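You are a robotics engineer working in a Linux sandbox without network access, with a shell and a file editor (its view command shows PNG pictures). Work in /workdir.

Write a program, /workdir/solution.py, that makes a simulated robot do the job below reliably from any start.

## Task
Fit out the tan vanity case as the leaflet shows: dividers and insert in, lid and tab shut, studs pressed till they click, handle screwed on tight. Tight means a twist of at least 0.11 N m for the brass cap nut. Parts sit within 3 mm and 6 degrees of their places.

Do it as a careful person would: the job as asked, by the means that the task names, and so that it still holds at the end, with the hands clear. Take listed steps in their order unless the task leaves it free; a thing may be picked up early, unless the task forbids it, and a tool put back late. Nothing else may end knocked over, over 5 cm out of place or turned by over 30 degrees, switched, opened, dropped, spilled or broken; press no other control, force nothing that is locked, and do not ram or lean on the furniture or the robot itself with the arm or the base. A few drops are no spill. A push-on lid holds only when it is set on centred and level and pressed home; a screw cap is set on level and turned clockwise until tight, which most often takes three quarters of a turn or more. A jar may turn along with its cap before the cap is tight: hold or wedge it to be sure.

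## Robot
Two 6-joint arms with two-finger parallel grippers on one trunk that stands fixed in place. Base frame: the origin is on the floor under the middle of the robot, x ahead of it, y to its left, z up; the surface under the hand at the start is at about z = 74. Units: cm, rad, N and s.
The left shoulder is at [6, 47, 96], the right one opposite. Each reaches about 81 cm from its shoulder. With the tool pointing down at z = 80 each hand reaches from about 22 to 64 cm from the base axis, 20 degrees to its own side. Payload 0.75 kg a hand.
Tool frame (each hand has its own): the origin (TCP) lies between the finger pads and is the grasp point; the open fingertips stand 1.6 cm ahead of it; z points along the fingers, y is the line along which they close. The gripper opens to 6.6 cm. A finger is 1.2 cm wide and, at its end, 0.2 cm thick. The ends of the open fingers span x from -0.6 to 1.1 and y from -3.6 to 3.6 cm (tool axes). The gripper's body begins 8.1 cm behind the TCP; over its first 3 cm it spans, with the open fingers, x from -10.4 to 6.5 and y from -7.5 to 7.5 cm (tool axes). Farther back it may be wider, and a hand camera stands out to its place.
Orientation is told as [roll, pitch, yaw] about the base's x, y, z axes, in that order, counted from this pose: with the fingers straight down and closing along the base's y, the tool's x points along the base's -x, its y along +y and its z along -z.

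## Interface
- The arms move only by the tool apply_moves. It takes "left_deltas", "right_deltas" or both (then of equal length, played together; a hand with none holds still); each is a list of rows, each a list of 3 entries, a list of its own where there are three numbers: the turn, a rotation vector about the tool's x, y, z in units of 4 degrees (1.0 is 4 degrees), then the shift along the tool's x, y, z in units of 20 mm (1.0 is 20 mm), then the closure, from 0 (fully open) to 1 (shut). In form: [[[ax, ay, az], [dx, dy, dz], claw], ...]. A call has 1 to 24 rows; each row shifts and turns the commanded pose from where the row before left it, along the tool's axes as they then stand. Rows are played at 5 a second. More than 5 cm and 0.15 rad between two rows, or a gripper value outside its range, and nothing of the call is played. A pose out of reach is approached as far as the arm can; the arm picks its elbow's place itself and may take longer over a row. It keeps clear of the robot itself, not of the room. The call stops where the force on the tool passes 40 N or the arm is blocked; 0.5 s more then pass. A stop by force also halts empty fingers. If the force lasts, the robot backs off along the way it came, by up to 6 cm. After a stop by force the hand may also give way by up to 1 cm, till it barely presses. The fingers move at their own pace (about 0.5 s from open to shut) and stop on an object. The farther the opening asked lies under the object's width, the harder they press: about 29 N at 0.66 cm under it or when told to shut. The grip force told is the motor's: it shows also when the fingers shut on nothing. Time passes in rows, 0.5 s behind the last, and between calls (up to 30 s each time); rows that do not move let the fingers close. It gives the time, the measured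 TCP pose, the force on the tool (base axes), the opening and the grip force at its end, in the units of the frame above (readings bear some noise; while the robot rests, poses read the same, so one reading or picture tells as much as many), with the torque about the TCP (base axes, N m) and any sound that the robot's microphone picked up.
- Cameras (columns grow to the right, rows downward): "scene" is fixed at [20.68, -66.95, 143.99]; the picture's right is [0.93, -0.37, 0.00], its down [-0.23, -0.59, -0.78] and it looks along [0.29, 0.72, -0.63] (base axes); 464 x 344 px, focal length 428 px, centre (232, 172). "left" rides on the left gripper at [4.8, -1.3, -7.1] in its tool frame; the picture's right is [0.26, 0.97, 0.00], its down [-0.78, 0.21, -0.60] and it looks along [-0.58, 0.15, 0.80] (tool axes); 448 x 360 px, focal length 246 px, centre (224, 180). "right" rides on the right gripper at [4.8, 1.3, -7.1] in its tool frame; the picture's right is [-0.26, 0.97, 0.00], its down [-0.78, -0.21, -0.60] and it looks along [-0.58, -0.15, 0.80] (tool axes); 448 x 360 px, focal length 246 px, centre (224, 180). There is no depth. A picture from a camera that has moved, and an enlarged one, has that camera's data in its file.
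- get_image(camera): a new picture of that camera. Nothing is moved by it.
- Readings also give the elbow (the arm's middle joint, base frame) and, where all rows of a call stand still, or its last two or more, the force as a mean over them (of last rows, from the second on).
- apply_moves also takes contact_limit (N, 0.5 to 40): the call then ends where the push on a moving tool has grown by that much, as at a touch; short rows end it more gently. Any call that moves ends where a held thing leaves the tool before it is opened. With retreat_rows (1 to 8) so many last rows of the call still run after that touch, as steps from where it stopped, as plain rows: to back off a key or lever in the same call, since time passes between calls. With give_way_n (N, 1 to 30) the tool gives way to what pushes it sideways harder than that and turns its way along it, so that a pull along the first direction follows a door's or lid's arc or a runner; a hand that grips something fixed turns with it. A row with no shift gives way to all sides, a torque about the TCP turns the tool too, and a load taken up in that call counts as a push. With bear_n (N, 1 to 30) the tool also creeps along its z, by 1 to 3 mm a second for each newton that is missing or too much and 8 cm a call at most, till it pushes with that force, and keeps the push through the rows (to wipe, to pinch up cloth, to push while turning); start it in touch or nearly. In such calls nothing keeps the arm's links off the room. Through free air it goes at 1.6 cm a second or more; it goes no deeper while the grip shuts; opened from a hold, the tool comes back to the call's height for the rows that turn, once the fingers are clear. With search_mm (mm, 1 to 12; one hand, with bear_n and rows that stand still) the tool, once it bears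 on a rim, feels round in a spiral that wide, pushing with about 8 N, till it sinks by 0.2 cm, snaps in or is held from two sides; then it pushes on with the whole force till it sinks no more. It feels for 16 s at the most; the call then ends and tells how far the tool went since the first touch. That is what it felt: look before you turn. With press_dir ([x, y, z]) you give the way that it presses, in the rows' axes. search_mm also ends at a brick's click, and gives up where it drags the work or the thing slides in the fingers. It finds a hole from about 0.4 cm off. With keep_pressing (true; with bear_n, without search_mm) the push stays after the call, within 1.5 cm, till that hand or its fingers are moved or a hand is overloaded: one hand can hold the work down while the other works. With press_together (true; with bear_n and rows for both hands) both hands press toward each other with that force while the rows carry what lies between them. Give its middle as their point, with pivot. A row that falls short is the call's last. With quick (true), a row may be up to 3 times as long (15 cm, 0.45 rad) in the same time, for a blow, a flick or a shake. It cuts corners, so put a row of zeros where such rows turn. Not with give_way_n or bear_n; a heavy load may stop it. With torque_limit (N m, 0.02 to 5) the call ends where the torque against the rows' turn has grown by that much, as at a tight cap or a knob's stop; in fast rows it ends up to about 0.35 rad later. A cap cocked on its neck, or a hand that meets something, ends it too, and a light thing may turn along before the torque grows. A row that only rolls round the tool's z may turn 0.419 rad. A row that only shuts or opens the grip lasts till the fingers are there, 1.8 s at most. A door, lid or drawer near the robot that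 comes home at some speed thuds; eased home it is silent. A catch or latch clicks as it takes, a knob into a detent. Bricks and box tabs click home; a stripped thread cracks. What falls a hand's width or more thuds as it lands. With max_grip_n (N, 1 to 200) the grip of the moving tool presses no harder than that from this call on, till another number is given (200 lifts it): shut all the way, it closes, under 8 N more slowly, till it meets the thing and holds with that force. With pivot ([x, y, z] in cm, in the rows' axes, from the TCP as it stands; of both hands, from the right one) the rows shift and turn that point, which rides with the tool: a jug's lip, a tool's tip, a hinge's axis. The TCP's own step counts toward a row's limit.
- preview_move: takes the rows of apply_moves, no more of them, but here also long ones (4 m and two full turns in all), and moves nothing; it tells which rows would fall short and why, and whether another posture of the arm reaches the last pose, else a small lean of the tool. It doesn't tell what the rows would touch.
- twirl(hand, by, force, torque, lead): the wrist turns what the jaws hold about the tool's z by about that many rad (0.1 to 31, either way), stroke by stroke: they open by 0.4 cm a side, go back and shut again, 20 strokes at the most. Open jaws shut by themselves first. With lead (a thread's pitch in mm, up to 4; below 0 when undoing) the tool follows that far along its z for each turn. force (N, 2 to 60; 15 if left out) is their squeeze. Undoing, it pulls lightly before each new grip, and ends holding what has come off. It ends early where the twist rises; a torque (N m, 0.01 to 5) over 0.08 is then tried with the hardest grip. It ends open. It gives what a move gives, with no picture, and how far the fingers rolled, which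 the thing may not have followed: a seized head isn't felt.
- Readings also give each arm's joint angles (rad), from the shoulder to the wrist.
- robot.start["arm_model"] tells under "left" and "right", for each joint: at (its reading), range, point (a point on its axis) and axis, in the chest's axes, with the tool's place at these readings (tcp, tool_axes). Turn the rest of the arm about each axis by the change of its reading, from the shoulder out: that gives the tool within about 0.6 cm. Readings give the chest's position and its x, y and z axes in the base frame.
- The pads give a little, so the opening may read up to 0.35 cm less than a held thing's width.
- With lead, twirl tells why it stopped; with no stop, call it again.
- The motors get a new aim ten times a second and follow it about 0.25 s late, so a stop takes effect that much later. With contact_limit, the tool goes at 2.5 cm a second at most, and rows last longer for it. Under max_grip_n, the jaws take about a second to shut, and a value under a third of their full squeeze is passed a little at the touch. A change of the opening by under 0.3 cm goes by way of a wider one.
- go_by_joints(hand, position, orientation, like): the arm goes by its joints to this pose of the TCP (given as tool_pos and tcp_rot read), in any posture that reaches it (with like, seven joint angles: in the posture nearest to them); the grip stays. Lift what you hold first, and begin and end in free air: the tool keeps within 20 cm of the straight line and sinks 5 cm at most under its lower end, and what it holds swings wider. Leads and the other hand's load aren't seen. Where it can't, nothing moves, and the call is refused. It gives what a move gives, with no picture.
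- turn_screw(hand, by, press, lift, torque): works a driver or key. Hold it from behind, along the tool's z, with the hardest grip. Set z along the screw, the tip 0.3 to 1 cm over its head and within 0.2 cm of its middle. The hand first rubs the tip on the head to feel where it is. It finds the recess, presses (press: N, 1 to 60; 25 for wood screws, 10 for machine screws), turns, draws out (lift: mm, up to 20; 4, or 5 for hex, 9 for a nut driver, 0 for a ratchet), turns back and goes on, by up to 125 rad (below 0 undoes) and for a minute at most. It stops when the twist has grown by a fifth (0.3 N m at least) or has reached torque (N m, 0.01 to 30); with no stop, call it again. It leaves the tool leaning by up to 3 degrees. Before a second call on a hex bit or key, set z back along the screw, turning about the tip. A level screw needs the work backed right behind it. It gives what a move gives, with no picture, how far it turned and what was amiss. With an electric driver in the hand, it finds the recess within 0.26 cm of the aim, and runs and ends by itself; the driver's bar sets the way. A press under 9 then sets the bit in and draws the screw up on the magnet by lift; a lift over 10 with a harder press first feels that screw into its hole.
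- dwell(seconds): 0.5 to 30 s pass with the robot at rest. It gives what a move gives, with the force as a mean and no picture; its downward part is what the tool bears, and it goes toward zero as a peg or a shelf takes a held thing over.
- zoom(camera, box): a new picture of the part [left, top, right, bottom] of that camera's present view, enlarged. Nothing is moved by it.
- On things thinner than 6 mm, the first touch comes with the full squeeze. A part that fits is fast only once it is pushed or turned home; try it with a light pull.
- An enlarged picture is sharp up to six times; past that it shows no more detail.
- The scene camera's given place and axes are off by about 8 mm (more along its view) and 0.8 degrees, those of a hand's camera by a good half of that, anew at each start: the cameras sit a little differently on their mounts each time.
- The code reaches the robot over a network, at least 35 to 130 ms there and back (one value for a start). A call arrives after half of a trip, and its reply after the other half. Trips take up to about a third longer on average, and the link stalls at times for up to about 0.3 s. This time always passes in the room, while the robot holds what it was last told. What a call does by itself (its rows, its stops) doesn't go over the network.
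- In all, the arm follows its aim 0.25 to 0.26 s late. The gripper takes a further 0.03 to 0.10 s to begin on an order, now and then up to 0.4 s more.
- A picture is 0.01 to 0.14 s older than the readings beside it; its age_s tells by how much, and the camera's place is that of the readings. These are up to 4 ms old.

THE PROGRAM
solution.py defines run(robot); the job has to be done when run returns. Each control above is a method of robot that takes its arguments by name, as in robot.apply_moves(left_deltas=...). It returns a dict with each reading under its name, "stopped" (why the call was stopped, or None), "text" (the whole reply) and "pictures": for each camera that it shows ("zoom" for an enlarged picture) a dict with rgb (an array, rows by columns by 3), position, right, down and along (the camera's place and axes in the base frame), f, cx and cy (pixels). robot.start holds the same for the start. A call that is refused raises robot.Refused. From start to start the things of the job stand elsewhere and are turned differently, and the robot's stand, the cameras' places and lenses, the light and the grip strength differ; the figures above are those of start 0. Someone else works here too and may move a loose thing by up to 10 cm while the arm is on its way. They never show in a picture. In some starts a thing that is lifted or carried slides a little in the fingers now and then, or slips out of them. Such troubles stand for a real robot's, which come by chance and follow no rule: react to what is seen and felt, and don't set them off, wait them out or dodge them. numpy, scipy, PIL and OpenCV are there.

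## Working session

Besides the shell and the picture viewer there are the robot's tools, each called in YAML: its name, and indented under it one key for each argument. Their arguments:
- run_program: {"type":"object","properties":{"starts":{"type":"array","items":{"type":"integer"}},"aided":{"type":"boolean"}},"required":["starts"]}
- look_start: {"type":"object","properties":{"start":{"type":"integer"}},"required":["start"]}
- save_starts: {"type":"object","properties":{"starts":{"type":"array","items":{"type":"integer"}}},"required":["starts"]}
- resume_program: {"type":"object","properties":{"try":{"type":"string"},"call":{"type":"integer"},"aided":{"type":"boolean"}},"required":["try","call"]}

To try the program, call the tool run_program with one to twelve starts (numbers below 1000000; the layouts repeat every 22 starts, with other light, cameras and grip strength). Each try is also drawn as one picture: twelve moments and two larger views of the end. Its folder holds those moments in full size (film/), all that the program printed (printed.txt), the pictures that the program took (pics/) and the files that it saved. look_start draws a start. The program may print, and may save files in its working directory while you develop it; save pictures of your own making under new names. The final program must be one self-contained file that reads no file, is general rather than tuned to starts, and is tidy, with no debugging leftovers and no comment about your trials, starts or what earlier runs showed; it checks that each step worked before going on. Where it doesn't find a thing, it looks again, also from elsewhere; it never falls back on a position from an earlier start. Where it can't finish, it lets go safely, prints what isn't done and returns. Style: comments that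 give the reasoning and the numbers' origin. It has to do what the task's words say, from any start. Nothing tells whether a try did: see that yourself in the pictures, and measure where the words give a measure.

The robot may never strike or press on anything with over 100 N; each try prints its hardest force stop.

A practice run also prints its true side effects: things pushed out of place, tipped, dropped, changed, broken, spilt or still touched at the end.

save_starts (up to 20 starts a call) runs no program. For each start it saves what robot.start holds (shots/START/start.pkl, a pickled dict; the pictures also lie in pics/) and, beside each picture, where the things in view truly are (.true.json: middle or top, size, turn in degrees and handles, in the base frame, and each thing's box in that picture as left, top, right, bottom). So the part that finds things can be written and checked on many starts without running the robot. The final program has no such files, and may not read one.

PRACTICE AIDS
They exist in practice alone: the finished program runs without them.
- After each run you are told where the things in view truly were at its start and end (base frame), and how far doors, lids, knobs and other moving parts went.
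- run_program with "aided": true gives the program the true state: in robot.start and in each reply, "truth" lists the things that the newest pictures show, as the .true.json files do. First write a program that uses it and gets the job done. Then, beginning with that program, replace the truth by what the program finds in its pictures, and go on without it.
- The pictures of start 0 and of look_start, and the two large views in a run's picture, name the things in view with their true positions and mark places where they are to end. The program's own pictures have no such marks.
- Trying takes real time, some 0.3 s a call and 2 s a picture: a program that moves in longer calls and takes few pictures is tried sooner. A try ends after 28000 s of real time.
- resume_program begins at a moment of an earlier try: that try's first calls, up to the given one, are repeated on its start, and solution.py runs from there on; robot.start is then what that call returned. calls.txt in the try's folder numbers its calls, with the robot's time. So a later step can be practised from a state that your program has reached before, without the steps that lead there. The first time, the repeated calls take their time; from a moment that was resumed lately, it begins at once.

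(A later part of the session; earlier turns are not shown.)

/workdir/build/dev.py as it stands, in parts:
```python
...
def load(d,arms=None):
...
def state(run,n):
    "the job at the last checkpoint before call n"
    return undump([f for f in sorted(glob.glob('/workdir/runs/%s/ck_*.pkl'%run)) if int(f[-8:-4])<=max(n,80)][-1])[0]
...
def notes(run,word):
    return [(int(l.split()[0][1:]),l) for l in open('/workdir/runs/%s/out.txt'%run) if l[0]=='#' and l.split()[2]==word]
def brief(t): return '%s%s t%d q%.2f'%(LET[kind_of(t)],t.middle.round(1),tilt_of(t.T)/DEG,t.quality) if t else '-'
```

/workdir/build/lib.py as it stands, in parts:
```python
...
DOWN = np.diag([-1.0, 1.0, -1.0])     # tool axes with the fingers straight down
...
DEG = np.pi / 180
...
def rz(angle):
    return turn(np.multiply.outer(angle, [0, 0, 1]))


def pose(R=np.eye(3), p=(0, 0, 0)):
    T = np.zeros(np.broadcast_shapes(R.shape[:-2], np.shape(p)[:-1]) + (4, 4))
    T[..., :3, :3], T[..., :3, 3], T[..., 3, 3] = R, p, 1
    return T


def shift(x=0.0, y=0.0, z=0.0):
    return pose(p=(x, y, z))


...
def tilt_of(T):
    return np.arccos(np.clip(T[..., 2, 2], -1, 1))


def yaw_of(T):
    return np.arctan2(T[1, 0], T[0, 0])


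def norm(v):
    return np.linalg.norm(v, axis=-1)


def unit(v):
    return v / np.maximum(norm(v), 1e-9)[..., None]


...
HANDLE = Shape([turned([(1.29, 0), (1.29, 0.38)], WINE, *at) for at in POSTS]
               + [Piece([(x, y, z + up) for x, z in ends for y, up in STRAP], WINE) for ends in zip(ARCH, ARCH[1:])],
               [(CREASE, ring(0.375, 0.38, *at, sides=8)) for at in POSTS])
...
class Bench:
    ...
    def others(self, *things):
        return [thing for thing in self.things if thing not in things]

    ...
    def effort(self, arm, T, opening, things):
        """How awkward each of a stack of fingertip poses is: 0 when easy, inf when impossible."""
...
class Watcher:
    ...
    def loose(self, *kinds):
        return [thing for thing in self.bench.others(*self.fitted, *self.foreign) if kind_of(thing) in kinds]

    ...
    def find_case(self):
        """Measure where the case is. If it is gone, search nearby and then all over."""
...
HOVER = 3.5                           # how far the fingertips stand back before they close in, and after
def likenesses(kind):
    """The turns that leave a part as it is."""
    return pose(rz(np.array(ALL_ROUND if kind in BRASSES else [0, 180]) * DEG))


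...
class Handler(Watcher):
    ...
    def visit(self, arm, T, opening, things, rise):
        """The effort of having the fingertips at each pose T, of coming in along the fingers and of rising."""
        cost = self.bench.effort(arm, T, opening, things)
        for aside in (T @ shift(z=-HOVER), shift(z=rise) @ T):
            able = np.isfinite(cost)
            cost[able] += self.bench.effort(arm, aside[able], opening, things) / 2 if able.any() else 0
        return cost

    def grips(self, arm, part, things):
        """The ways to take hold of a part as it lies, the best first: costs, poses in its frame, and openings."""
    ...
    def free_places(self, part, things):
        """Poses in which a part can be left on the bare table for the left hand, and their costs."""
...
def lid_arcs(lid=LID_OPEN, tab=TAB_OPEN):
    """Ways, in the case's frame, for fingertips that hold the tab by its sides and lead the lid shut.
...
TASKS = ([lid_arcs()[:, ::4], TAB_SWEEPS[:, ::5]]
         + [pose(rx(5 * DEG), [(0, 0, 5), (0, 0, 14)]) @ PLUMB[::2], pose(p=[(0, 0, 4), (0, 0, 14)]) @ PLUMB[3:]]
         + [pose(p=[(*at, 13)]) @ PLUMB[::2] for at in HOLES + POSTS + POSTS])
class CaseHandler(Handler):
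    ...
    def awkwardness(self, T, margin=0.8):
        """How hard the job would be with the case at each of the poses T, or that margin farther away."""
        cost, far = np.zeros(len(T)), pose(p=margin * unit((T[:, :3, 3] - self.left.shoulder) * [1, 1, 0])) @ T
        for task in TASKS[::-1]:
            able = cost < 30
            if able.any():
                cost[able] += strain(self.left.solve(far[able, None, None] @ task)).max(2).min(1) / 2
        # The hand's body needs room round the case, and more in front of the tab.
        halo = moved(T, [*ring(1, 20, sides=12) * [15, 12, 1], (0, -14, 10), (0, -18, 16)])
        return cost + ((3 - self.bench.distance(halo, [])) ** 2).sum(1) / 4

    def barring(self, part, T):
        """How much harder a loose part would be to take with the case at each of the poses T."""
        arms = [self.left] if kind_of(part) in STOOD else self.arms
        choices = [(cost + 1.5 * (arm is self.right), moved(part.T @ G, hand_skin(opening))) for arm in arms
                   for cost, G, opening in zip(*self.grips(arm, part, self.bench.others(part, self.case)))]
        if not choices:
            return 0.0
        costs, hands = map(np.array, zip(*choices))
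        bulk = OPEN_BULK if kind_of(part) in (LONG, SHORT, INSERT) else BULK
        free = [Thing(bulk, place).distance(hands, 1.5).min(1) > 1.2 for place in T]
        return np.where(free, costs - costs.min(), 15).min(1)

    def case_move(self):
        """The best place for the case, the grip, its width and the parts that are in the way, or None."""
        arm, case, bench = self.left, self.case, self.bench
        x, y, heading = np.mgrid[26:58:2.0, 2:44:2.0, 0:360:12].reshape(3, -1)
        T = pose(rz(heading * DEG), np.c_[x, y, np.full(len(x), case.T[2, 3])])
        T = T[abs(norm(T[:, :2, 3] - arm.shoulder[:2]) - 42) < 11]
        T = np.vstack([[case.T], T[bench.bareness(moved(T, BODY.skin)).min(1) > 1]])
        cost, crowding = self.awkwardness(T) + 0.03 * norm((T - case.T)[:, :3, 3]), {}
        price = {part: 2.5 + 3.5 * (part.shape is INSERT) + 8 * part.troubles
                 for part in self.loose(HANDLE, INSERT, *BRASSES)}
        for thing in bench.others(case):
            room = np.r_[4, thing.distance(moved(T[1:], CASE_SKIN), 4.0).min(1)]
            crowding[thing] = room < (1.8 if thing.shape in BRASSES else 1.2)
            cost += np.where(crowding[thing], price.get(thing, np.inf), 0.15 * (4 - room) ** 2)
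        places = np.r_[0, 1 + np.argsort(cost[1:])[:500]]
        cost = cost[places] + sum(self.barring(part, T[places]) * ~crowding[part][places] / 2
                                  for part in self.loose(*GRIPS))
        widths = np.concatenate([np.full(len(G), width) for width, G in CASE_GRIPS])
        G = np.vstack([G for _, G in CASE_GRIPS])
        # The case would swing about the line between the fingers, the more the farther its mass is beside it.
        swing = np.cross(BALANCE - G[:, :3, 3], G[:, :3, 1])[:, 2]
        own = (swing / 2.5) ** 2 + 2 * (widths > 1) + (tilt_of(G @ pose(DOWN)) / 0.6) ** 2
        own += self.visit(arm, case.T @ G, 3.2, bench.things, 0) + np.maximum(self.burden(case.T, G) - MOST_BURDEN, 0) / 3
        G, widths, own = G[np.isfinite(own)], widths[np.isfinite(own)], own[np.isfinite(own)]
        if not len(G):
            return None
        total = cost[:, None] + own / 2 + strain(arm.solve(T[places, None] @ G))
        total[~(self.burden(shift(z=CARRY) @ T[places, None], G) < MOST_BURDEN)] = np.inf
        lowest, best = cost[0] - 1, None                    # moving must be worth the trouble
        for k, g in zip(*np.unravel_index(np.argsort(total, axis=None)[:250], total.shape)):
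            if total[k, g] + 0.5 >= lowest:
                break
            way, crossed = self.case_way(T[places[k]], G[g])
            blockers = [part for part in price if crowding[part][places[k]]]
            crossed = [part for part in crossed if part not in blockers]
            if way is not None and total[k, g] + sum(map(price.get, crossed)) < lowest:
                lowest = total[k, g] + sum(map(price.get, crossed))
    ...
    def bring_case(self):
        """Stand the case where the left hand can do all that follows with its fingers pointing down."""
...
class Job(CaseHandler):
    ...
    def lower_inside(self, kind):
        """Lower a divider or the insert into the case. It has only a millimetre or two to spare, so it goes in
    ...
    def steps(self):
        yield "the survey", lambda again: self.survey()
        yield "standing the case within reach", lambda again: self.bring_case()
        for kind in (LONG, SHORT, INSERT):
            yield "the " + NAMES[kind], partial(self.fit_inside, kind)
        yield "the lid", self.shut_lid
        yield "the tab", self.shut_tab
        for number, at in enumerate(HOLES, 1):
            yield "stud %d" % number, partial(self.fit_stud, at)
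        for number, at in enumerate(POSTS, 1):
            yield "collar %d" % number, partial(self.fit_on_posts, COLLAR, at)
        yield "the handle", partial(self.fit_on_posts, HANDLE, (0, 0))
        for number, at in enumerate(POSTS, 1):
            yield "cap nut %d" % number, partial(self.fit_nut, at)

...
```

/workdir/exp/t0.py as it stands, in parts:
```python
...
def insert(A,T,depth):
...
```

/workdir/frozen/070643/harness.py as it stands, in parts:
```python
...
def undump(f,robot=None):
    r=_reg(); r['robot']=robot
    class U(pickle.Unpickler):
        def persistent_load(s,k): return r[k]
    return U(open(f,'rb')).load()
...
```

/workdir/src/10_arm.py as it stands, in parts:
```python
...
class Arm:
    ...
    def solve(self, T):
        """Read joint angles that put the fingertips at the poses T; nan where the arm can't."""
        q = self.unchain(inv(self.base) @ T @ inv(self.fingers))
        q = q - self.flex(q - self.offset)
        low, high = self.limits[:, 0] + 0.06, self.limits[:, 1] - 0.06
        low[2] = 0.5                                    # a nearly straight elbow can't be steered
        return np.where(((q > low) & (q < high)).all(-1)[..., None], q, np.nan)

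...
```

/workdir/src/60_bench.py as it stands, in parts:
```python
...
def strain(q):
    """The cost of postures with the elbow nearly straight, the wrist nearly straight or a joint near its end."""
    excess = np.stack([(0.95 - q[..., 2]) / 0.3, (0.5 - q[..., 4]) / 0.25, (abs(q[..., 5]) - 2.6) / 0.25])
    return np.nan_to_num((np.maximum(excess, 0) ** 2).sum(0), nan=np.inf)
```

```bash
cd /workdir; cat tools/fk; V=1 tools/fk 1 2>&1 | cut -c1-200 | head -20; sed -n 110,200p src/75_case*
```

```text
#!/bin/bash
cd /workdir; tools/mk; cd build; export OMP_NUM_THREADS=1 OPENBLAS_NUM_THREADS=1
a=; b=; for s in "$@"; do f=$(ls /workdir/runs/*_start$s/ck_00[78]?.pkl | sort -t/ -k4,4r -k5,5 | head -1); t="$a $f"; a=$b; b=$t; done
CK="$a" python - <../tools/fake.py & CK="$b" python - <../tools/fake.py; wait
#0 0s case move 16.81 3.60 Ca[52 30 77.9] y-84.0 t0 [0 -5.22 5.3] Ha[47.49 36.27 75.53] y106.3 t1
#0 0s confirm 0.60 Ha[47.49 36.27 75.53] y106.3 t1
#0 0s relay left 0.31 [46 46 74] 0.00 0.00
#0 0s hover 0.60 [0 0 0 0 0 0] Ha[47.49 36.27 75.53] y106.3 t1
#0 0s settle 1 [0.03 -0.21 -0.13 0.01 -0.03 -0.05]
#0 0s grip 1.42
#0 0s hold [0.6 0.56 0.52 0.53 0.48 0.48] [0 0 0] Ha[45.99 46.01 78] y0.0 t0
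#0 0s dip 1 0.51 [-0.15 0.13 0 -0.05 -0.59 -0]
#0 0s case 0.60 [0 0 0 0 0 0] Ca[45.42 17.14 77.9] y-0.2 t0
#0 0s hover 0.60 [0 0 0 0 0 0] Ca[45.42 17.14 77.9] y-0.2 t0
#0 0s settle 1 [-0.03 0.05 0.07 0.01 0.02 -0.02]
#0 0s grip 0.50
#0 0s down [-0.01 0 -0.1] [3.3, -1.0, 1.6]
#0 0s case 0.60 [0 0 0 0 0 0] Ca[51.99 30.01 77.9] y-84.0 t0
standing the case within reach: the case did not get to its place
#0 0s confirm 0.60 Lo[33.96 35.53 76.73] y12.2 t0
#0 0s fetch 1.51 0.00
#0 0s hover 0.60 [0 0 0 0 0 0] Lo[33.96 35.53 76.73] y12.2 t0
#0 0s settle 1 [-0.14 -0.1 -0.03 -0 0 -0.03]
#0 0s grip 0.30
        note("case move", cost[0], lowest, best and Thing(OPEN, best[0]), best and best[1][:3, 3], *(best[3] if best else []))
        return best

    def burden(self, T, G):
        """A measure of the load on the shoulder with the case at the poses T, held at G."""
        lever = norm((moved(T, [BALANCE])[..., 0, :] - self.left.shoulder)[..., :2])
        return self.left.reach(np.nan_to_num(self.left.solve(T @ G), nan=0.8)) + 0.4 * lever

    def case_way(self, goal, G):
        """Poses that take the case to a goal, or None, and the loose parts that lie in that way. The case is
        drawn nearer till the arm can lift it, and then carried level, just over the small parts."""
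        arm, movable = self.left, self.loose(HANDLE, INSERT, *BRASSES)
        inward, share = unit((arm.shoulder - self.case.middle) * [1, 1, 0]), np.linspace(0, 1, 25)
        best = None, []
        for veer in (0, 0.6, -0.6):
            drag = pose(p=np.outer(np.arange(16), rz(veer) @ inward)) @ self.case.T
            drag = drag[:1 + (self.burden(shift(z=CARRY) @ drag, G) > MOST_BURDEN).sum()]
            ends = shift(z=CARRY) @ np.array([drag[-1], goal])
            q, step = arm.solve(ends @ G), (ends[1] - ends[0])[:3, 3]
            if np.isnan(q).any() or veer and len(drag) == 1:
                continue
            # It turns the way round that the last joint allows.
            spin = yaw_of(inv(ends[0]) @ ends[1])
            spin += 2 * np.pi * np.round((np.diff(q[:, 5] - q[:, 0])[0] - spin) / (2 * np.pi))
            for bow, rise, late in itertools.product((0, 4, -4), (0, 3), (1, 2.5, 0.5)):
                bend = np.outer(np.sqrt(np.sin(np.pi * share)), bow * unit(np.cross(UP, step)) + rise * UP)
                T = pose(rz(spin * share ** late) @ ends[0, :3, :3], ends[0, :3, 3] + np.outer(share, step) + bend)
                if self.burden(T, G).max() > MOST_BURDEN + 1.5 or not abs(np.diff(arm.solve(T @ G), axis=0)).max() < 1:
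                    continue
                # It hangs 8 degrees askew, so its far edge is up to 2 cm lower than planned.
                skin = moved(np.vstack([shift(z=0.7) @ drag[1:], shift(z=-1.0) @ T[2:]]), CASE_SKIN)
                if self.bench.distance(skin, self.bench.others(self.case, *movable)).min() > 0.4:
                    crossed = [part for part in movable if part.distance(skin, 0.5).min() < 0.3]
                    if best[0] is None or len(crossed) < len(best[1]):
                        best = (drag, T), crossed
                    if not crossed:
                        return best
        return best

    def bring_case(self):
        """Stand the case where the left hand can do all that follows with its fingers pointing down."""
        arm, move = self.left, self.case_move()
        if move is None:
            return
        goal, G, width, blockers = move
        drag, _ = self.case_way(goal, G)[0]
        for part in filter(None, map(self.confirm, blockers)):
            self.relay(part, [Thing(OPEN, T) for T in (drag[-1], *between(drag[-1], goal, 8))])
        self.find_case()
        way, _ = self.case_way(goal, G)
        if way is None:
            raise Setback("the case's way is not clear")
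        drag, carry = [arm.solve(T @ G) for T in way]
        self.pick(arm, self.case, G, width + 2.2, width)
        try:
            arm.play(arm.aims_along(np.vstack([drag, carry[0]]), 0.6, fine=True))
            arm.glide(arm.tip(carry[0]))                # makes up for the sag under the load
            arm.play(arm.aims_along(carry, 0.9, fine=True))
        finally:
            self.lower_case()
        self.find_case()
        if self.awkwardness(self.case.T[None], 0.2)[0] > self.awkwardness(goal[None])[0] + 4:
            raise Setback("the case did not get to its place")

    def lower_case(self):
        arm = self.left
        T = arm.tip() @ arm.hold
        T = pose(rz(yaw_of(T)), [*T[:2, 3], self.case.T[2, 3]]) @ inv(arm.hold)
        for _ in range(3):            # as the table takes the load over, the arm springs up again
            arm.glide(shift(z=-0.1) @ T, 0.4)
            note("down", arm.tip()[:3, 3] - T[:3, 3], arm.reply["left_force"])
            if arm.tip()[2, 3] < T[2, 3] + 0.2:
                break
        self.let_go(arm)
        self.put_case(T @ arm.hold)

    def easiest(self, ways, opening, things):
        """Of ways in the case's frame, the one that the left hand follows most easily, in the base frame."""
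        T = self.case.T @ ways
        cost = self.bench.effort(self.left, T, opening, things).max(1) + 0.1 * np.arange(len(T)) / len(T)
        cost += strain(self.left.solve(T[:, 0] @ shift(z=-HOVER)))
        cost[abs(np.diff(self.left.solve(T), axis=1)).max((1, 2), initial=0) > 1] = np.inf
        if np.isinf(cost.min()):
            raise Setback("the left hand can't get at the case")
        note("way", cost.argmin(), cost.min())
        return T[cost.argmin()]

    def read_case(self):
        """Look at the case and tell the angles at which its lid and tab stand."""
        before, base = self.case.shape, hinged(HINGE, LID_OPEN * (self.case.shape is OPEN))
        self.bench.things.append(Thing(OPEN_BULK, self.case.T))       # the hand keeps clear of a lid that may be up
```

```bash
cd /workdir/build; cat > ../tmp/a.py <<'E'
from dev import *
J=state('031_start1',80)
T=pose(rz(-84*DEG),[52,30,74])
for m in (1.6,.8,.2,0,-.8):
  for dy in (-3,0,3):
    far=pose(p=m*unit((T[:3,3]-J.left.shoulder)*[1,1,0]))@T@pose(rz(dy*DEG))
    print(m,dy,np.array([strain(J.left.solve(far@task)).max(1).min() for task in TASKS]).round(1))
print(strain(J.left.solve(T@TASKS[0])).round(1)); print(J.left.limits)
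E
python - <../tmp/a.py; grep -n "def strain" -A14 ../src/60_bench.py; grep -n "def solve" -B26 -A14 ../src/10_arm.py
```

```text
1.6 -3 [16.2  0.   0.   0.1  0.   0.   0.   0.8  0.   0.   0.   0. ]
1.6 0 [1.3 0.  0.  0.  0.  0.  0.  1.  0.  0.  0.  0. ]
1.6 3 [0.7 0.  0.  0.  0.  0.  0.  1.2 0.  0.  0.  0. ]
0.8 -3 [16.4  0.   0.   0.1  0.   0.   0.   0.3  0.   0.   0.   0. ]
0.8 0 [0.6 0.  0.  0.  0.  0.  0.  0.4 0.  0.  0.  0. ]
0.8 3 [0.3 0.  0.  0.  0.  0.  0.  0.5 0.  0.  0.  0. ]
0.2 -3 [16.5  0.   0.   0.1  0.   0.   0.   0.1  0.   0.   0.   0. ]
0.2 0 [18.   0.   0.   0.   0.   0.   0.   0.2  0.   0.   0.   0. ]
0.2 3 [0.1 0.  0.  0.  0.  0.  0.  0.2 0.  0.  0.  0. ]
0 -3 [16.6  0.   0.   0.1  0.   0.   0.   0.1  0.   0.   0.   0. ]
0 0 [18.1  0.   0.   0.   0.   0.   0.   0.1  0.   0.   0.   0. ]
0 3 [0.1 0.  0.  0.  0.  0.  0.  0.2 0.  0.  0.  0. ]
-0.8 -3 [16.8  0.   0.   0.1  0.   0.   0.   0.   0.   0.   0.   0. ]
-0.8 0 [2.4 0.  0.  0.  0.  0.  0.  0.  0.  0.  0.  0. ]
-0.8 3 [0. 0. 0. 0. 0. 0. 0. 0. 0. 0. 0. 0.]
[[ inf  0.   0.   0.1]
 [ 0.2  0.   0.  18.1]
 [ inf  0.5  0.   0. ]
 [ inf  0.   0.   0. ]
 [ inf  inf  0.   0. ]
 [ inf  0.   0.   0.1]
 [ 0.2  0.   0.  18.3]
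 [ inf  0.4  0.   0. ]
 [ inf  0.   0.   0. ]
 [ inf  inf  0.1  0. ]]
[[-3.05  3.05]
 [-1.82  1.22]
 [ 0.03  3.11]
 [-3.05  3.05]
 [-1.83  2.2 ]
 [-3.05  3.05]]
198:def strain(q):
199-    """The cost of postures with the elbow nearly straight, the wrist nearly straight or a joint near its end."""
200-    excess = np.stack([(0.95 - q[..., 2]) / 0.3, (0.5 - q[..., 4]) / 0.25, (abs(q[..., 5]) - 2.6) / 0.25])
201-    return np.nan_to_num((np.maximum(excess, 0) ** 2).sum(0), nan=np.inf)
52-            rise = np.arccos((span ** 2 + self.upper ** 2 - self.fore ** 2) / (2 * span * self.upper))
53-            fall = np.arccos((span ** 2 + self.fore ** 2 - self.upper ** 2) / (2 * span * self.fore))
54-        line = np.arccos(d[..., 2] / span)
55-        lean, slope = line - rise - self.crook, line + np.nan_to_num(fall)
56-        W = np.swapaxes(rz(heading) @ ry(slope), -1, -2) @ T[..., :3, :3]
57-        side = np.where(W[..., 0, 2] < 0, -1, 1)        # keeps the forearm's roll within a quarter turn
58-        roll = np.arctan2(side * W[..., 1, 2], side * W[..., 0, 2])
59-        spin = np.arctan2(side * W[..., 2, 1], -side * W[..., 2, 0])
60-        bend = side * np.arccos(np.clip(W[..., 2, 2], -1, 1))
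61-        s = self.sense
62-        return np.stack([s * heading, lean, slope - lean, s * roll, bend, s * spin], -1)
63-
64-    def flex(self, q):
65-        """True minus read joint angles: fixed offsets, and a sag that grows with each pitch joint's lever."""
66-        out = np.sin(np.stack([q[..., 1] + self.crook, q[..., 1] + q[..., 2],
67-                               q[..., 1] + q[..., 2] + q[..., 4]], -1))
68-        error = self.offset + np.zeros_like(q)
69-        error[..., [1, 2, 4]] += self.sag * (out @ [[1, 0, 0], [0.7, 1, 0], [0.2, 0.3, 1]] - [1.3, 1, 0])
70-        return error
71-
72-    def tcp(self, q):
73-        return self.base @ self.chain(q + self.flex(q))[2]
74-
75-    def tip(self, q=None):
76-        return self.tcp(self.q if q is None else q) @ self.fingers
77-
78:    def solve(self, T):
79-        """Read joint angles that put the fingertips at the poses T; nan where the arm can't."""
80-        q = self.unchain(inv(self.base) @ T @ inv(self.fingers))
81-        q = q - self.flex(q - self.offset)
82-        low, high = self.limits[:, 0] + 0.06, self.limits[:, 1] - 0.06
83-        low[2] = 0.5                                    # a nearly straight elbow can't be steered
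84-        return np.where(((q > low) & (q < high)).all(-1)[..., None], q, np.nan)
85-
86-    def blend(self, q, T, joint_error, angle_error):
87-        """The joint angles that best agree with q and with a told TCP pose, whose position is good to 0.1 mm."""
88-        D = inv(T) @ self.chain(q + np.vstack([np.zeros(6), 1e-4 * np.eye(6)]))[2]
89-        miss = np.c_[D[:, :3, 3] / 0.01, turn_vector(D[:, :3, :3]) / angle_error]
90-        A = np.vstack([(miss[1:] - miss[0]).T / 1e-4, np.eye(6) / joint_error])
91-        return q - np.linalg.lstsq(A, np.r_[miss[0], np.zeros(6)], rcond=None)[0]
92-
```

```bash
cd /workdir; cat > tmp/e.py <<'E'
import sys; sys.path.insert(0,'/workdir/tools'); from ed import *
sub('''        """How hard the job would be with the case at each of the poses T, or that margin farther away."""
        cost, far = np.zeros(len(T)), pose(p=margin * unit((T[:, :3, 3] - self.left.shoulder) * [1, 1, 0])) @ T
        for task in TASKS[::-1]:
            able = cost < 30
            if able.any():
                cost[able] += strain(self.left.solve(far[able, None, None] @ task)).max(2).min(1) / 2
''','''        """How hard the job would be with the case at each of the poses T. It may end up a margin farther away
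        than meant, and turned by 4 degrees for each cm of that."""
        cost, far = np.zeros(len(T)), pose(p=margin * unit((T[:, :3, 3] - self.left.shoulder) * [1, 1, 0])) @ T
        for task, swing in itertools.product(TASKS[::-1], pose(rz(margin * np.array([-4, 4]) * DEG))):
            able = cost < 30
            if able.any():
                cost[able] += strain(self.left.solve(far[able, None, None] @ swing @ task)).max(2).min(1) / 4
''')
E
python tmp/e.py; tools/fk 1 12 13 14 15 16 17 18 19 20 21 23 24 26 27 28 29 30 31 32 33 2>&1 | cut -c1-220
```

```text
stud 4: no loose stud was found
031_start1 stan l1 divi 2 divi 2 inse 0 lid tab stud 0 stud 0 stud inf r1 0 stud coll 0 coll inf r9 1 hand 0 cap  0 cap  inf l6 1 | 1088 s, cpu 19
033_start13 stan divi 2 divi 2 inse 0 lid tab stud 1 stud 2 stud 4 stud inf r1 1 coll 0 coll inf r2 1 hand 0 cap  inf r1 0 cap  inf r1 0 | 1055 s, cpu 16
the lid: the left hand can't get at the case
033_start15 stan divi 2 divi 3 inse 1 lid tab stud 0 stud 1 stud inf r1 0 stud 0 coll 0 coll 3 hand 0 cap  0 cap  inf l4 0 | 894 s, cpu 14
033_start17 stan divi 2 divi 2 inse 0 lid tab stud 1 stud 2 stud inf r1 0 stud inf r1 0 coll inf r1 1 coll inf r6 0 hand 0 cap  0 cap  inf r2 0 | 1052 s, cpu 16
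033_start19 stan l3 divi 2 divi 1 inse 0 lid tab stud 0 stud 2 stud 3 stud inf r1 0 coll 0 coll inf r1 1 hand 0 cap  0 cap  inf r1 0 | 1032 s, cpu 18
the handle: neither hand can take the handle
033_start21 stan l3 divi 2 divi 2 inse 0 lid tab stud 0 stud 0 stud 0 stud 1 coll 4 coll 10 r2 2 hand 19 cap  0 cap  inf l9 inf l4 1 | 992 s, cpu 20
032_start24 stan divi 2 divi 2 inse 0 lid tab stud 1 stud 0 stud 0 stud inf l11 6 coll 3 coll 7 r2 1 hand 0 cap  inf r1 0 cap  inf r5 0 | 1045 s, cpu 18
032_start27 stan divi 2 divi 2 inse 0 lid tab stud 0 stud 0 stud 0 stud inf r4 0 coll 4 coll 5 hand 0 cap  inf r1 0 cap  inf r2 0 | 967 s, cpu 15
032_start29 stan divi 2 divi 2 inse 0 lid tab stud 1 stud 0 stud 0 stud inf r1 0 coll 0 coll inf r2 0 hand 2 cap  0 cap  inf r1 0 | 960 s, cpu 15
032_start31 stan divi 2 divi 2 inse 0 lid tab stud 0 stud 0 stud 0 stud 3 coll 0 coll 8 l11 1 hand 0 cap  0 cap  inf r7 0 | 960 s, cpu 15
032_start33 divi 2 divi 2 inse 0 lid tab stud 0 stud 1 stud 1 stud 2 coll 0 coll 1 hand 0 cap  0 cap  1 | 794 s, cpu 9
033_start12 stan l2 divi 2 divi 2 inse 0 lid tab stud 0 stud 1 stud 3 stud 3 coll 1 coll 8 r2 2 hand 0 cap  inf l4 0 cap  inf l6 0 | 989 s, cpu 15
033_start14 stan l3 divi 2 divi 2 inse 0 lid tab stud 0 stud 1 stud 2 stud inf r2 0 coll 1 coll 3 hand 0 cap  0 cap  inf l5 3 | 1009 s, cpu 16
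033_start16 stan l5 divi 2 divi 2 inse 0 lid tab stud 1 stud 6 r0 0 stud inf r3 0 stud inf r1 0 coll inf r1 1 coll inf r4 1 hand 0 cap  inf r0 0 cap  inf r1 0 | 1161 s, cpu 18
033_start18 divi 2 divi 2 inse 0 lid tab stud 0 stud 0 stud 2 stud inf l15 inf l11 7 coll 1 coll 8 r4 1 hand 0 cap  0 cap  inf l5 inf l1 5 | 996 s, cpu 14
standing the case within reach: neither hand can take the insert
the lid: the left hand can't get at the case
cap nut 1: neither hand can take the cap nut
cap nut 2: the cap nut can't be taken as it must be held
033_start20 stan divi 2 divi 2 inse 0 lid tab stud 2 stud inf r1 0 stud inf r1 1 stud inf r1 3 coll 1 coll inf r1 3 hand 1 cap  inf cap  inf r1 inf r0 inf l0 inf l0 | 846 s, cpu 17
032_start23 stan l2 divi 2 divi 2 inse 0 lid tab stud 0 stud 0 stud 3 stud inf r1 0 coll 0 coll inf r9 1 hand 0 cap  0 cap  inf l4 0 | 1064 s, cpu 18
032_start26 stan l2 divi 2 divi 2 inse 0 lid tab stud 3 stud 3 stud inf r1 0 stud inf r3 0 coll inf r5 1 coll inf r2 1 hand 0 cap  inf r0 0 cap  inf r2 0 | 1175 s, cpu 28
032_start28 stan divi 2 divi 2 inse 0 lid tab stud 0 stud 0 stud 2 stud 3 coll 0 coll 0 hand 0 cap  0 cap  2 | 838 s, cpu 15
032_start30 stan l2 divi 2 divi 2 inse 0 lid tab stud 0 stud 10 r2 0 stud inf r1 0 stud inf r1 0 coll 7 r1 1 coll inf r1 1 hand 0 cap  inf r4 0 cap  inf r1 0 | 1186 s, cpu 19
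032_start32 stan l2 divi 2 divi inf l1 2 inse 0 lid tab stud 0 stud 0 stud 3 stud inf r1 0 coll 0 coll 1 hand 0 cap  0 cap  inf r1 0 | 1035 s, cpu 16
```

```bash
cd /workdir; for s in 15 20; do V=1 tools/fk $s 2>&1 | grep -E "case move|^[a-z]|way" | cut -c1-220 | head -6; done; tools/o 033_start15 74 76 | grep move; tools/o 033_start20 74 76 | grep move; cat tools/fake.py; sed -n 200,280p src/75_case*
```

```text
#0 0s case move 19.88 3.47 Ca[52 40 77.89] y-84.0 t0 [0 -5.22 5.3]
the lid: the left hand can't get at the case
#0 0s way 0 1.99
#0 0s case move inf 6.82 Ca[32 8 77.88] y180.0 t0 [0.44 -5.22 5.54] In[28.1 9.05 75.31] y-78.1 t0
standing the case within reach: neither hand can take the insert
the lid: the left hand can't get at the case
#0 0s way 0 0.67
cap nut 1: neither hand can take the cap nut
cap nut 2: the cap nut can't be taken as it must be held
#74 101s case move 9.15 3.31 Ca[40 16 77.89] y-84.0 t0 [0 -5.22 5.3]
#74 100s case move inf 5.62 Ca[44 16 77.88] y180.0 t0 [-8.7 0.94 5.54] Ha[54.16 20.37 75.54] y108.8 t0
# kinematic stand-in with believing "perception": catches coding errors and planner dead ends. usage: fake.py ckfile... ; env V=1 for notes
from dev import *
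import harness, traceback
class Fake:
    class Refused(Exception): pass
    def __init__(s,J,start):
        s.J,s.start,s.t,s.n=J,start,0,0; s.r=dict(J.left.reply); s.r.update({k:v for k,v in J.right.reply.items() if k.startswith('right')}); s.cmd={a.name:a.command.copy() for a in J.arms}; s.q={a.name:a.q.copy() for a in J.arms}; s.gap={a.name:a.gap for a in J.arms}; s.shut={a.name:False for a in J.arms}; s.turned=0
        for a in J.arms: a.robot=s
    def apply_moves(s,**k):
        s.n+=1; s.r['stopped']=None; s.r['text']=''
        for A in s.J.arms:
            h=A.name
            if h+'_deltas' not in k: continue
            assert 1<=len(k[h+'_deltas'])<=24
            for a,t,c in k[h+'_deltas']:
                assert norm(t)*2<=5 and norm(a)*4*DEG<=(0.15 if any(a[:2]) or any(t) else .419) and 0<=c<=1,(a,t,c)
                s.cmd[h]=s.cmd[h]@pose(turn(np.array(a)*4*DEG),np.array(t)*2); q=A.unchain(s.cmd[h]); assert not np.isnan(q).any()
                assert abs(q-s.q[h]).max()<1.5,('jump',q,s.q[h])
                s.q[h]=np.clip(s.q[h],2*q-A.aim_for(q,np.ones(6)),2*q-A.aim_for(q,-np.ones(6))); s.t+=.2
                if 'torque_limit' in k:
                    s.turned+=abs(a[2])*4*DEG
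                    if s.turned>37.8: s.turned=0; s.r['stopped']='torque'; s.cmd[h]=A.chain(s.q[h])[2]; break
            tip=A.tip(s.q[h])[:3,3]
            if c<1: s.gap[h]=6.6*(1-c)
            elif not s.shut[h]:
                t=min((t for t in s.J.bench.things if t.shape is not SEAT),key=lambda t:t.distance(tip[None])[0]-.9*(t.shape is NUT))
                s.gap[h]=2.9 if k.get('max_grip_n',200)<50 else 0 if len(k[h+'_deltas'])>1 else (1.4 if tip[2]>86 else .5) if t is s.J.case else GRIPS[kind_of(t)][0]-.1
            s.shut[h]=c==1
            T=A.chain(s.q[h])[2]; s.r.update({h+'_tool_pos':T[:3,3],h+'_tcp_rot':Rotation.from_matrix(T[:3,:3]@DOWN).as_euler('xyz'),h+'_joint angles':np.insert(s.q[h],2,0),h+'_opening':s.gap[h],h+'_torque':[0,0,.2]})
        s.t+=.65; s.r['time']=s.t; s.r['heard']='click snap'; return dict(s.r)
    def get_image(s,camera,box=None):
        A=s.J.arms[camera=='right']; C=A.chain(s.q[camera])[2]@A.told_mount; p=dict(s.start['pictures'][camera],right=C[:3,0],down=C[:3,1],along=C[:3,2],position=C[:3,3]); s.t+=.3
        return {'pictures':{camera:p,'zoom':p}}
    zoom=get_image
def believe(t,views,others,spread,reach=.5,hands=True):
    assert len(spread)==6 and len(views); c=J.case; ang=-turn_vector((inv(c.T)@t.T)[:3,:3])[0]; lid=LID_OPEN*(c.shape is OPEN)
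    if t.shape is OPEN and c.shape is not OPEN: return .1
    if t.shape is BARE_LID: return .6-.2*abs(ang-lid)
    if t.shape is TAB: return .6-.2*abs((ang-lid-TAB_OPEN*(c.shape is not SHUT)+np.pi)%(2*np.pi)-np.pi)
    return .6
lib.fit=believe; lib.Watcher.count_brass=lambda s,v,b:None
L=harness.Log.__new__(harness.Log); L.truth=None; L.log=[0]; L.n0=L.t=0
for f in os.environ['CK'].split():
    J,start=undump(f); J.placed=None; J.failed_grips=[]; F=Fake(J,start); ev=[]; t0=time.time()
    lib.note=L.note if os.environ.get('V') else lambda *a:ev.append('%s%.0f'%(a[1][0],a[2]) if a[0]=='relay' else '%.0f'%a[1] if a[0]=='fetch' else '')
    for name,step in list(J.steps())[J.at:]:
        ev.append(name.split()[-1][:4] if name[:3]=='the' else name[:4])
        if not J.attempt(name,step,1):
            for a in J.arms: a.robot=None
            dump((J,start),'/workdir/tmp/fk_%s_%s.pkl'%(f.split('/')[-2].split('start')[1],name.replace(' ','')))
            for a in J.arms: a.robot=F
            J.attempt('hands',lambda again:J.empty_hands(),1)
    J.empty_hands(); print(f.split('/')[-2],' '.join(filter(None,ev)),'| %.0f s, cpu %.0f'%(F.t,time.time()-t0))
        before, base = self.case.shape, hinged(HINGE, LID_OPEN * (self.case.shape is OPEN))
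        self.bench.things.append(Thing(OPEN_BULK, self.case.T))       # the hand keeps clear of a lid that may be up
        try:
            views = self.bench.inspect(self.use(self.left), Thing(TAB, self.case.T @ base @ hinged(TAB_HINGE, 1)), 2, 30)
        finally:
            self.bench.things.pop()
        if before is not OPEN:
            trials = [Thing(shape, self.case.T) for shape in (OPEN, TABLESS)]
            scores = [fit(trial, views, self.bench.others(self.case), [0.6, 0.6, *STILL[2:5], 0.08], 1.2) for trial in trials]
            note("read case", np.array(scores), trials[1])
            if max(scores) < SEEN:
                self.find_case()
                raise Setback("the case has moved")
            self.put_case(trials[np.argmax(scores)].T)

        def swung(shape, base, hinge, angles):
            trials = [Thing(shape, base @ hinged(hinge, angle * DEG)) for angle in angles]
            scores = [fit(trial, views, known, [0.1, 0.15, 0.15, 0.3 / shape.radius, 0.01, 0.01], 0.5) for trial in trials]
            note("swung", np.array(scores))
            known.append(trials[np.argmax(scores)])
            return -turn_vector((inv(base) @ known[-1].T)[:3, :3])[0]

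        known = [Thing(BODY, self.case.T)]
        lid = swung(BARE_LID, self.case.T, HINGE, (0, 102, 96, 90, 84, 78, 72, 66))
        tab = swung(TAB, self.case.T @ hinged(HINGE, lid), TAB_HINGE, range(0, 101, 14))
        note("angles", lid / DEG, tab / DEG)
        self.case.shape = OPEN if lid > 0.5 else AJAR if tab > 0.1 else SHUT
        return lid, tab

    def shut_lid(self, again):
        arm = self.use(self.left)
        if self.case.shape is OPEN:
            self.find_case()
        angles = self.read_case()
        if self.case.shape is not OPEN:
            return
        arc = self.easiest(lid_arcs(*angles), 4.6, self.bench.others(self.case, *self.fitted))
        arm.opening = 4.8
        self.bench.go(arm, arc[0] @ shift(z=-HOVER))
        arm.glide(arc[0], 0.8)
        arm.settle(arc[0], 0.12, 4)
        try:
            # A light grip lets the tab turn between the fingers.
            if not 2.4 < arm.grip(0, max_grip_n=5) < 3.2:
                raise Setback("the fingers missed the tab")
            self.case.shape = AJAR
            arm.play(arm.aims_along(arm.solve(arc), 0.6, fine=True))
            note("lid", arm.gap, arm.tip()[:3, 3] - arc[-1, :3, 3])
            arm.glide(shift(z=-1.0) @ arc[-1], 0.3)
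        finally:
            arm.grip(4.6, max_grip_n=200)
        arm.glide(arm.tip() @ shift(z=-HOVER), 0.8)
        self.read_case()
        if self.case.shape is OPEN:
            raise Setback("the lid is still open")

    def shut_tab(self, again):
        arm = self.use(self.left)
        if again:
            self.find_case()
        sweep = self.easiest(TAB_SWEEPS, 0, self.bench.others(self.case, *self.fitted) + [Thing(TABLESS, self.case.T)])
        arm.opening, arm.heard = 0, ""
        self.bench.go(arm, sweep[0])
        arm.play(arm.aims_along(arm.solve(sweep[:-1]), 0.5, fine=True))
        arm.settle(sweep[-2], 0.15, 3)
        for T in between(sweep[-2], sweep[-1], 0.25)[1:]:
            if "click" not in arm.heard:
                arm.nudge(T)
                note("tab", moved(inv(self.case.T), [arm.tip()[:3, 3]]))
        clicked = "click" in arm.heard
        arm.glide(sweep[-3] @ shift(z=-HOVER), 0.8)
        self.case.shape = SHUT
        self.read_case()
        if not (clicked or again and self.case.shape is SHUT):
            raise Setback("the tab did not click")
        self.case.shape = SHUT
```

```bash
cd /workdir; grep -H -E "not where it was|case has moved|doesn't show|not found again" runs/029*/out.txt runs/03*/out.txt runs/02[678]*/out.txt | sed 's/runs\///; s/\/out.txt//' | cut -c1-120; cd build; cat > ../tmp/a.py <<'E'
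# jumps of true positions between consecutive calls when no hand is near
import pickle,glob,numpy as np
for f in sorted(glob.glob('/workdir/runs/0*/log.pkl')):
    if int(f.split('/')[-2][:3])<26: continue
    log=pickle.load(open(f,'rb')); last={}
    for i,(n,k,r) in enumerate(log):
        tr=r.get('truth') or []
        if 'left_tool_pos' in r: hands=np.array([r['left_tool_pos'],r['right_tool_pos']]); op=[r['left_finger_force'],r['right_finger_force']]
        names={}
        for t in tr: names.setdefault(t['name'],[]).append(np.array(t['centre']))
        for nm,c in names.items():
            if len(c)==1 and any(w in nm for w in('case','divider','insert','handle','board')):
                if nm in last and np.linalg.norm(c[0]-last[nm][0])>1.5 and max(op)<5 and last[nm][2]<5 and np.linalg.norm(hands-c[0],axis=1).min()>6 and abs(c[0][2]-last[nm][0][2])<.5: print(f.split('/')[-2],last[nm][1],i,nm,last[nm][0],c[0],'%.0f'%r.get('time',0))
                last[nm]=(c[0],i,max(op))
E
python - <../tmp/a.py | head -20
```

```text
032_start28:stud 3: the stud is not where it was
032_start32:stud 3: the stud is not where it was
033_start13:the lid: the case was not found again
033_start13:the lid: the case was not found again
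033_start13:the lid: the case was not found again
026_start5 111 112 vanity case lid [52.8 20.4 87.1] [48.1 19.9 86.7] 222
029_start10 219 220 cream jewellery insert [28.5 16.5 75.3] [28.5 21.  75.3] 383
032_start24 5 6 brass handle collar [ 35.6 -10.8  74.3] [ 42.1 -14.1  74.3] 0
032_start33 1370 1371 tan vanity case [44.3 23.4 77.9] [44.7 25.9 77.9] 2464
032_start33 1370 1371 long divider [44.3 23.3 76.7] [44.6 25.9 76.7] 2464
032_start33 1370 1371 short divider [44.2 23.3 76.7] [44.6 25.8 76.7] 2464
032_start33 1370 1371 cream jewellery insert [44.4 23.4 80.2] [44.7 25.9 80.2] 2464
```

```bash
cd /workdir; cat > tmp/e.py <<'E'
import sys; sys.path.insert(0,'/workdir/tools'); from ed import *
sub('''    def barring(self, part, T):''','''    def hemming(self, T):
        """How much the clutter round the case would add to that."""
        cost = 0
        for task in TASKS:
            hands = T[:, None, None] @ task
            free, hemmed = strain(self.left.solve(hands)), self.bench.effort(self.left, hands, 3.0, [])
            cost += np.subtract(*[np.minimum(costs.max(2).min(1), 60) for costs in (hemmed, free)]) / 2
        return cost

    def barring(self, part, T):''')
sub('''        cost = cost[places] + sum(self.barring(part, T[places]) * ~crowding[part][places] / 2
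                                  for part in self.loose(*GRIPS))
''','''        cost = cost[places] + self.hemming(T[places])
        cost += sum(self.barring(part, T[places]) * ~crowding[part][places] for part in self.loose(*GRIPS)) / 2
''')
sub('''    def case_move(self):
        """The best place for the case, the grip, its width and the parts that are in the way, or None."""''','''    def case_move(self, worth):
        """The best place for the case, the grip, its width and the parts that are in the way. None if that would
        make the job easier by less than worth."""''')
sub('''        lowest, best = cost[0] - 1, None                    # moving must be worth the trouble''','''        lowest, best = cost[0] - worth, None''')
sub('''        for thing in bench.others(case):
            room''','''        for thing in bench.others(case, *self.fitted):
            room''')
sub('''self.bench.others(self.case, *movable)).min() > 0.4''','''self.bench.others(self.case, *self.fitted, *movable)).min() > 0.4''')
sub('''    def bring_case(self):''','''    def bring_case(self, worth):''')
sub('''self.left, self.case_move()''','''self.use(self.left), self.case_move(worth)''')
sub('''lambda again: self.bring_case()''','''lambda again: self.bring_case(4 if again else 1)''')
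sub('''        if self.case.shape is OPEN:
            self.find_case()
        angles''','''        if self.case.shape is OPEN:
            self.find_case()
            if again:
                self.bring_case(12)
        angles''')
sub('''                self.find_case()
            self.lower_inside(kind)''','''                self.find_case()
                if not self.left.load:
                    self.bring_case(12)
            self.lower_inside(kind)''')
E
python tmp/e.py; for s in 15 20; do V=1 tools/fk $s 2>&1 | grep -E "case move|^[a-z0]|way" | cut -c1-220 | head -6; done;  V=1 tools/fk 21 2>&1 | grep -B3 -A3 "^the handle" | cut -c1-200
```

```text
#0 0s case move 19.88 3.47 Ca[52 40 77.89] y-84.0 t0 [0 -5.22 5.3]
the lid: the left hand can't get at the case
#0 0s way 0 1.98
033_start15 stan divi divi inse lid tab stud stud stud stud coll coll hand cap  cap  | 902 s, cpu 16
#0 0s case move inf 6.82 Ca[32 8 77.88] y180.0 t0 [0.44 -5.22 5.54] In[28.1 9.05 75.31] y-78.1 t0
standing the case within reach: neither hand can take the insert
the lid: the left hand can't get at the case
#0 0s way 0 0.67
cap nut 1: neither hand can take the cap nut
cap nut 2: the cap nut can't be taken as it must be held
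#0 0s sits [0.6 0.6] [-0 0 0] 0.00 C[42.53 25.61 83.54] y114.1 t0
#0 0s confirm 0.60 Ha[64.1 3.15 75.55] y62.8 t0
#0 0s fetch 19.36 56.00
the handle: neither hand can take the handle
#0 0s confirm 0.60 N[33.64 19.99 75.07] y-0.0 t1
#0 0s there [0.6] N[33.64 19.99 75.07] y-0.0 t1
#0 0s fetch 0.00 0.00
```

```bash
cd /workdir/build; cat > ../tmp/a.py <<'E'
from dev import *
J=undump('/workdir/tmp/fk_15_thelid.pkl')[0]; T=J.case.T@lid_arcs(); A=J.left
print(J.bench.effort(A,T,4.6,J.bench.others(J.case,*J.fitted)).round(1)[:5]); print(strain(A.solve(T[:,0]@shift(z=-HOVER)))); print(A.solve(T[1])[:6])
J=undump('/workdir/tmp/fk_21_thehandle.pkl')[0]; p=J.loose(HANDLE)[0]
for A in J.arms:
    c,G,o=J.grips(A,p,J.bench.others(p)); print(c,G[:,2,1],tilt_of(G@pose(DOWN))/DEG)
A=J.left; c,G,o=J.grips(A,p,J.bench.others(p))
places,costs=J.free_places(p,[]); b=np.argsort(costs)[:20]; print(places[b,:2,3].T,costs[b],yaw_of(places[b[0]]))
print(J.visit(A,(places[b,None]@likenesses(HANDLE)@G[0]).reshape(-1,4,4),2.3,J.bench.others(p),2.5))
E
python - <../tmp/a.py
```

```text
[[ inf  inf  0.1  0.   0.   0.   0.   0.   0.   0.   0.   0.5  1.1]
 [ 0.   0.   0.   0.   0.   0.   0.   0.   0.   0.4  0.7 10.8 13.1]
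 [ inf  inf  inf  1.4  0.   0.   0.   0.   0.   0.   0.   0.   0. ]
 [ 1.4  0.2  0.   0.   0.   0.   0.   0.   0.   0.   0.   0.   0. ]
 [ inf  inf  inf  inf  2.2  0.1  0.   0.   0.   0.   0.   0.   0. ]]
[ inf 0.01  inf  inf  inf  inf 1.42  inf  inf  inf]
[[ 0.14  0.61  0.99 -0.09  1.36  0.24]
 [ 0.16  0.5   1.18 -0.1   1.23  0.26]
 [ 0.17  0.4   1.34 -0.12  1.12  0.29]
 [ 0.19  0.3   1.51 -0.15  1.    0.32]
 [ 0.21  0.22  1.66 -0.18  0.89  0.36]
 [ 0.23  0.15  1.8  -0.23  0.78  0.42]]
[13.39 15.02] [-0.83 -0.83] [56.  58.3]
[] [] []
[[50. 48. 52. 52. 52. 50. 48. 54. 46. 44. 42. 48. 40. 46. 38. 50. 46. 36. 50. 50.]
 [12. 12. 14. 14. 16. 14. 14. 16. 12. 12. 12. 10. 12. 10. 12. 14. 14. 12. 16. 10.]] [0.5  0.56 0.58 0.59 0.6  0.62 0.62 0.65 0.66 0.67 0.72 0.76 0.79 0.82 0.83 0.88 0.89 0.91 0.91 0.93] 0.0
[inf inf inf inf inf inf inf inf inf inf inf inf inf inf inf inf inf inf inf inf inf inf inf inf inf inf inf inf inf inf inf inf inf inf inf inf inf inf inf inf]
```

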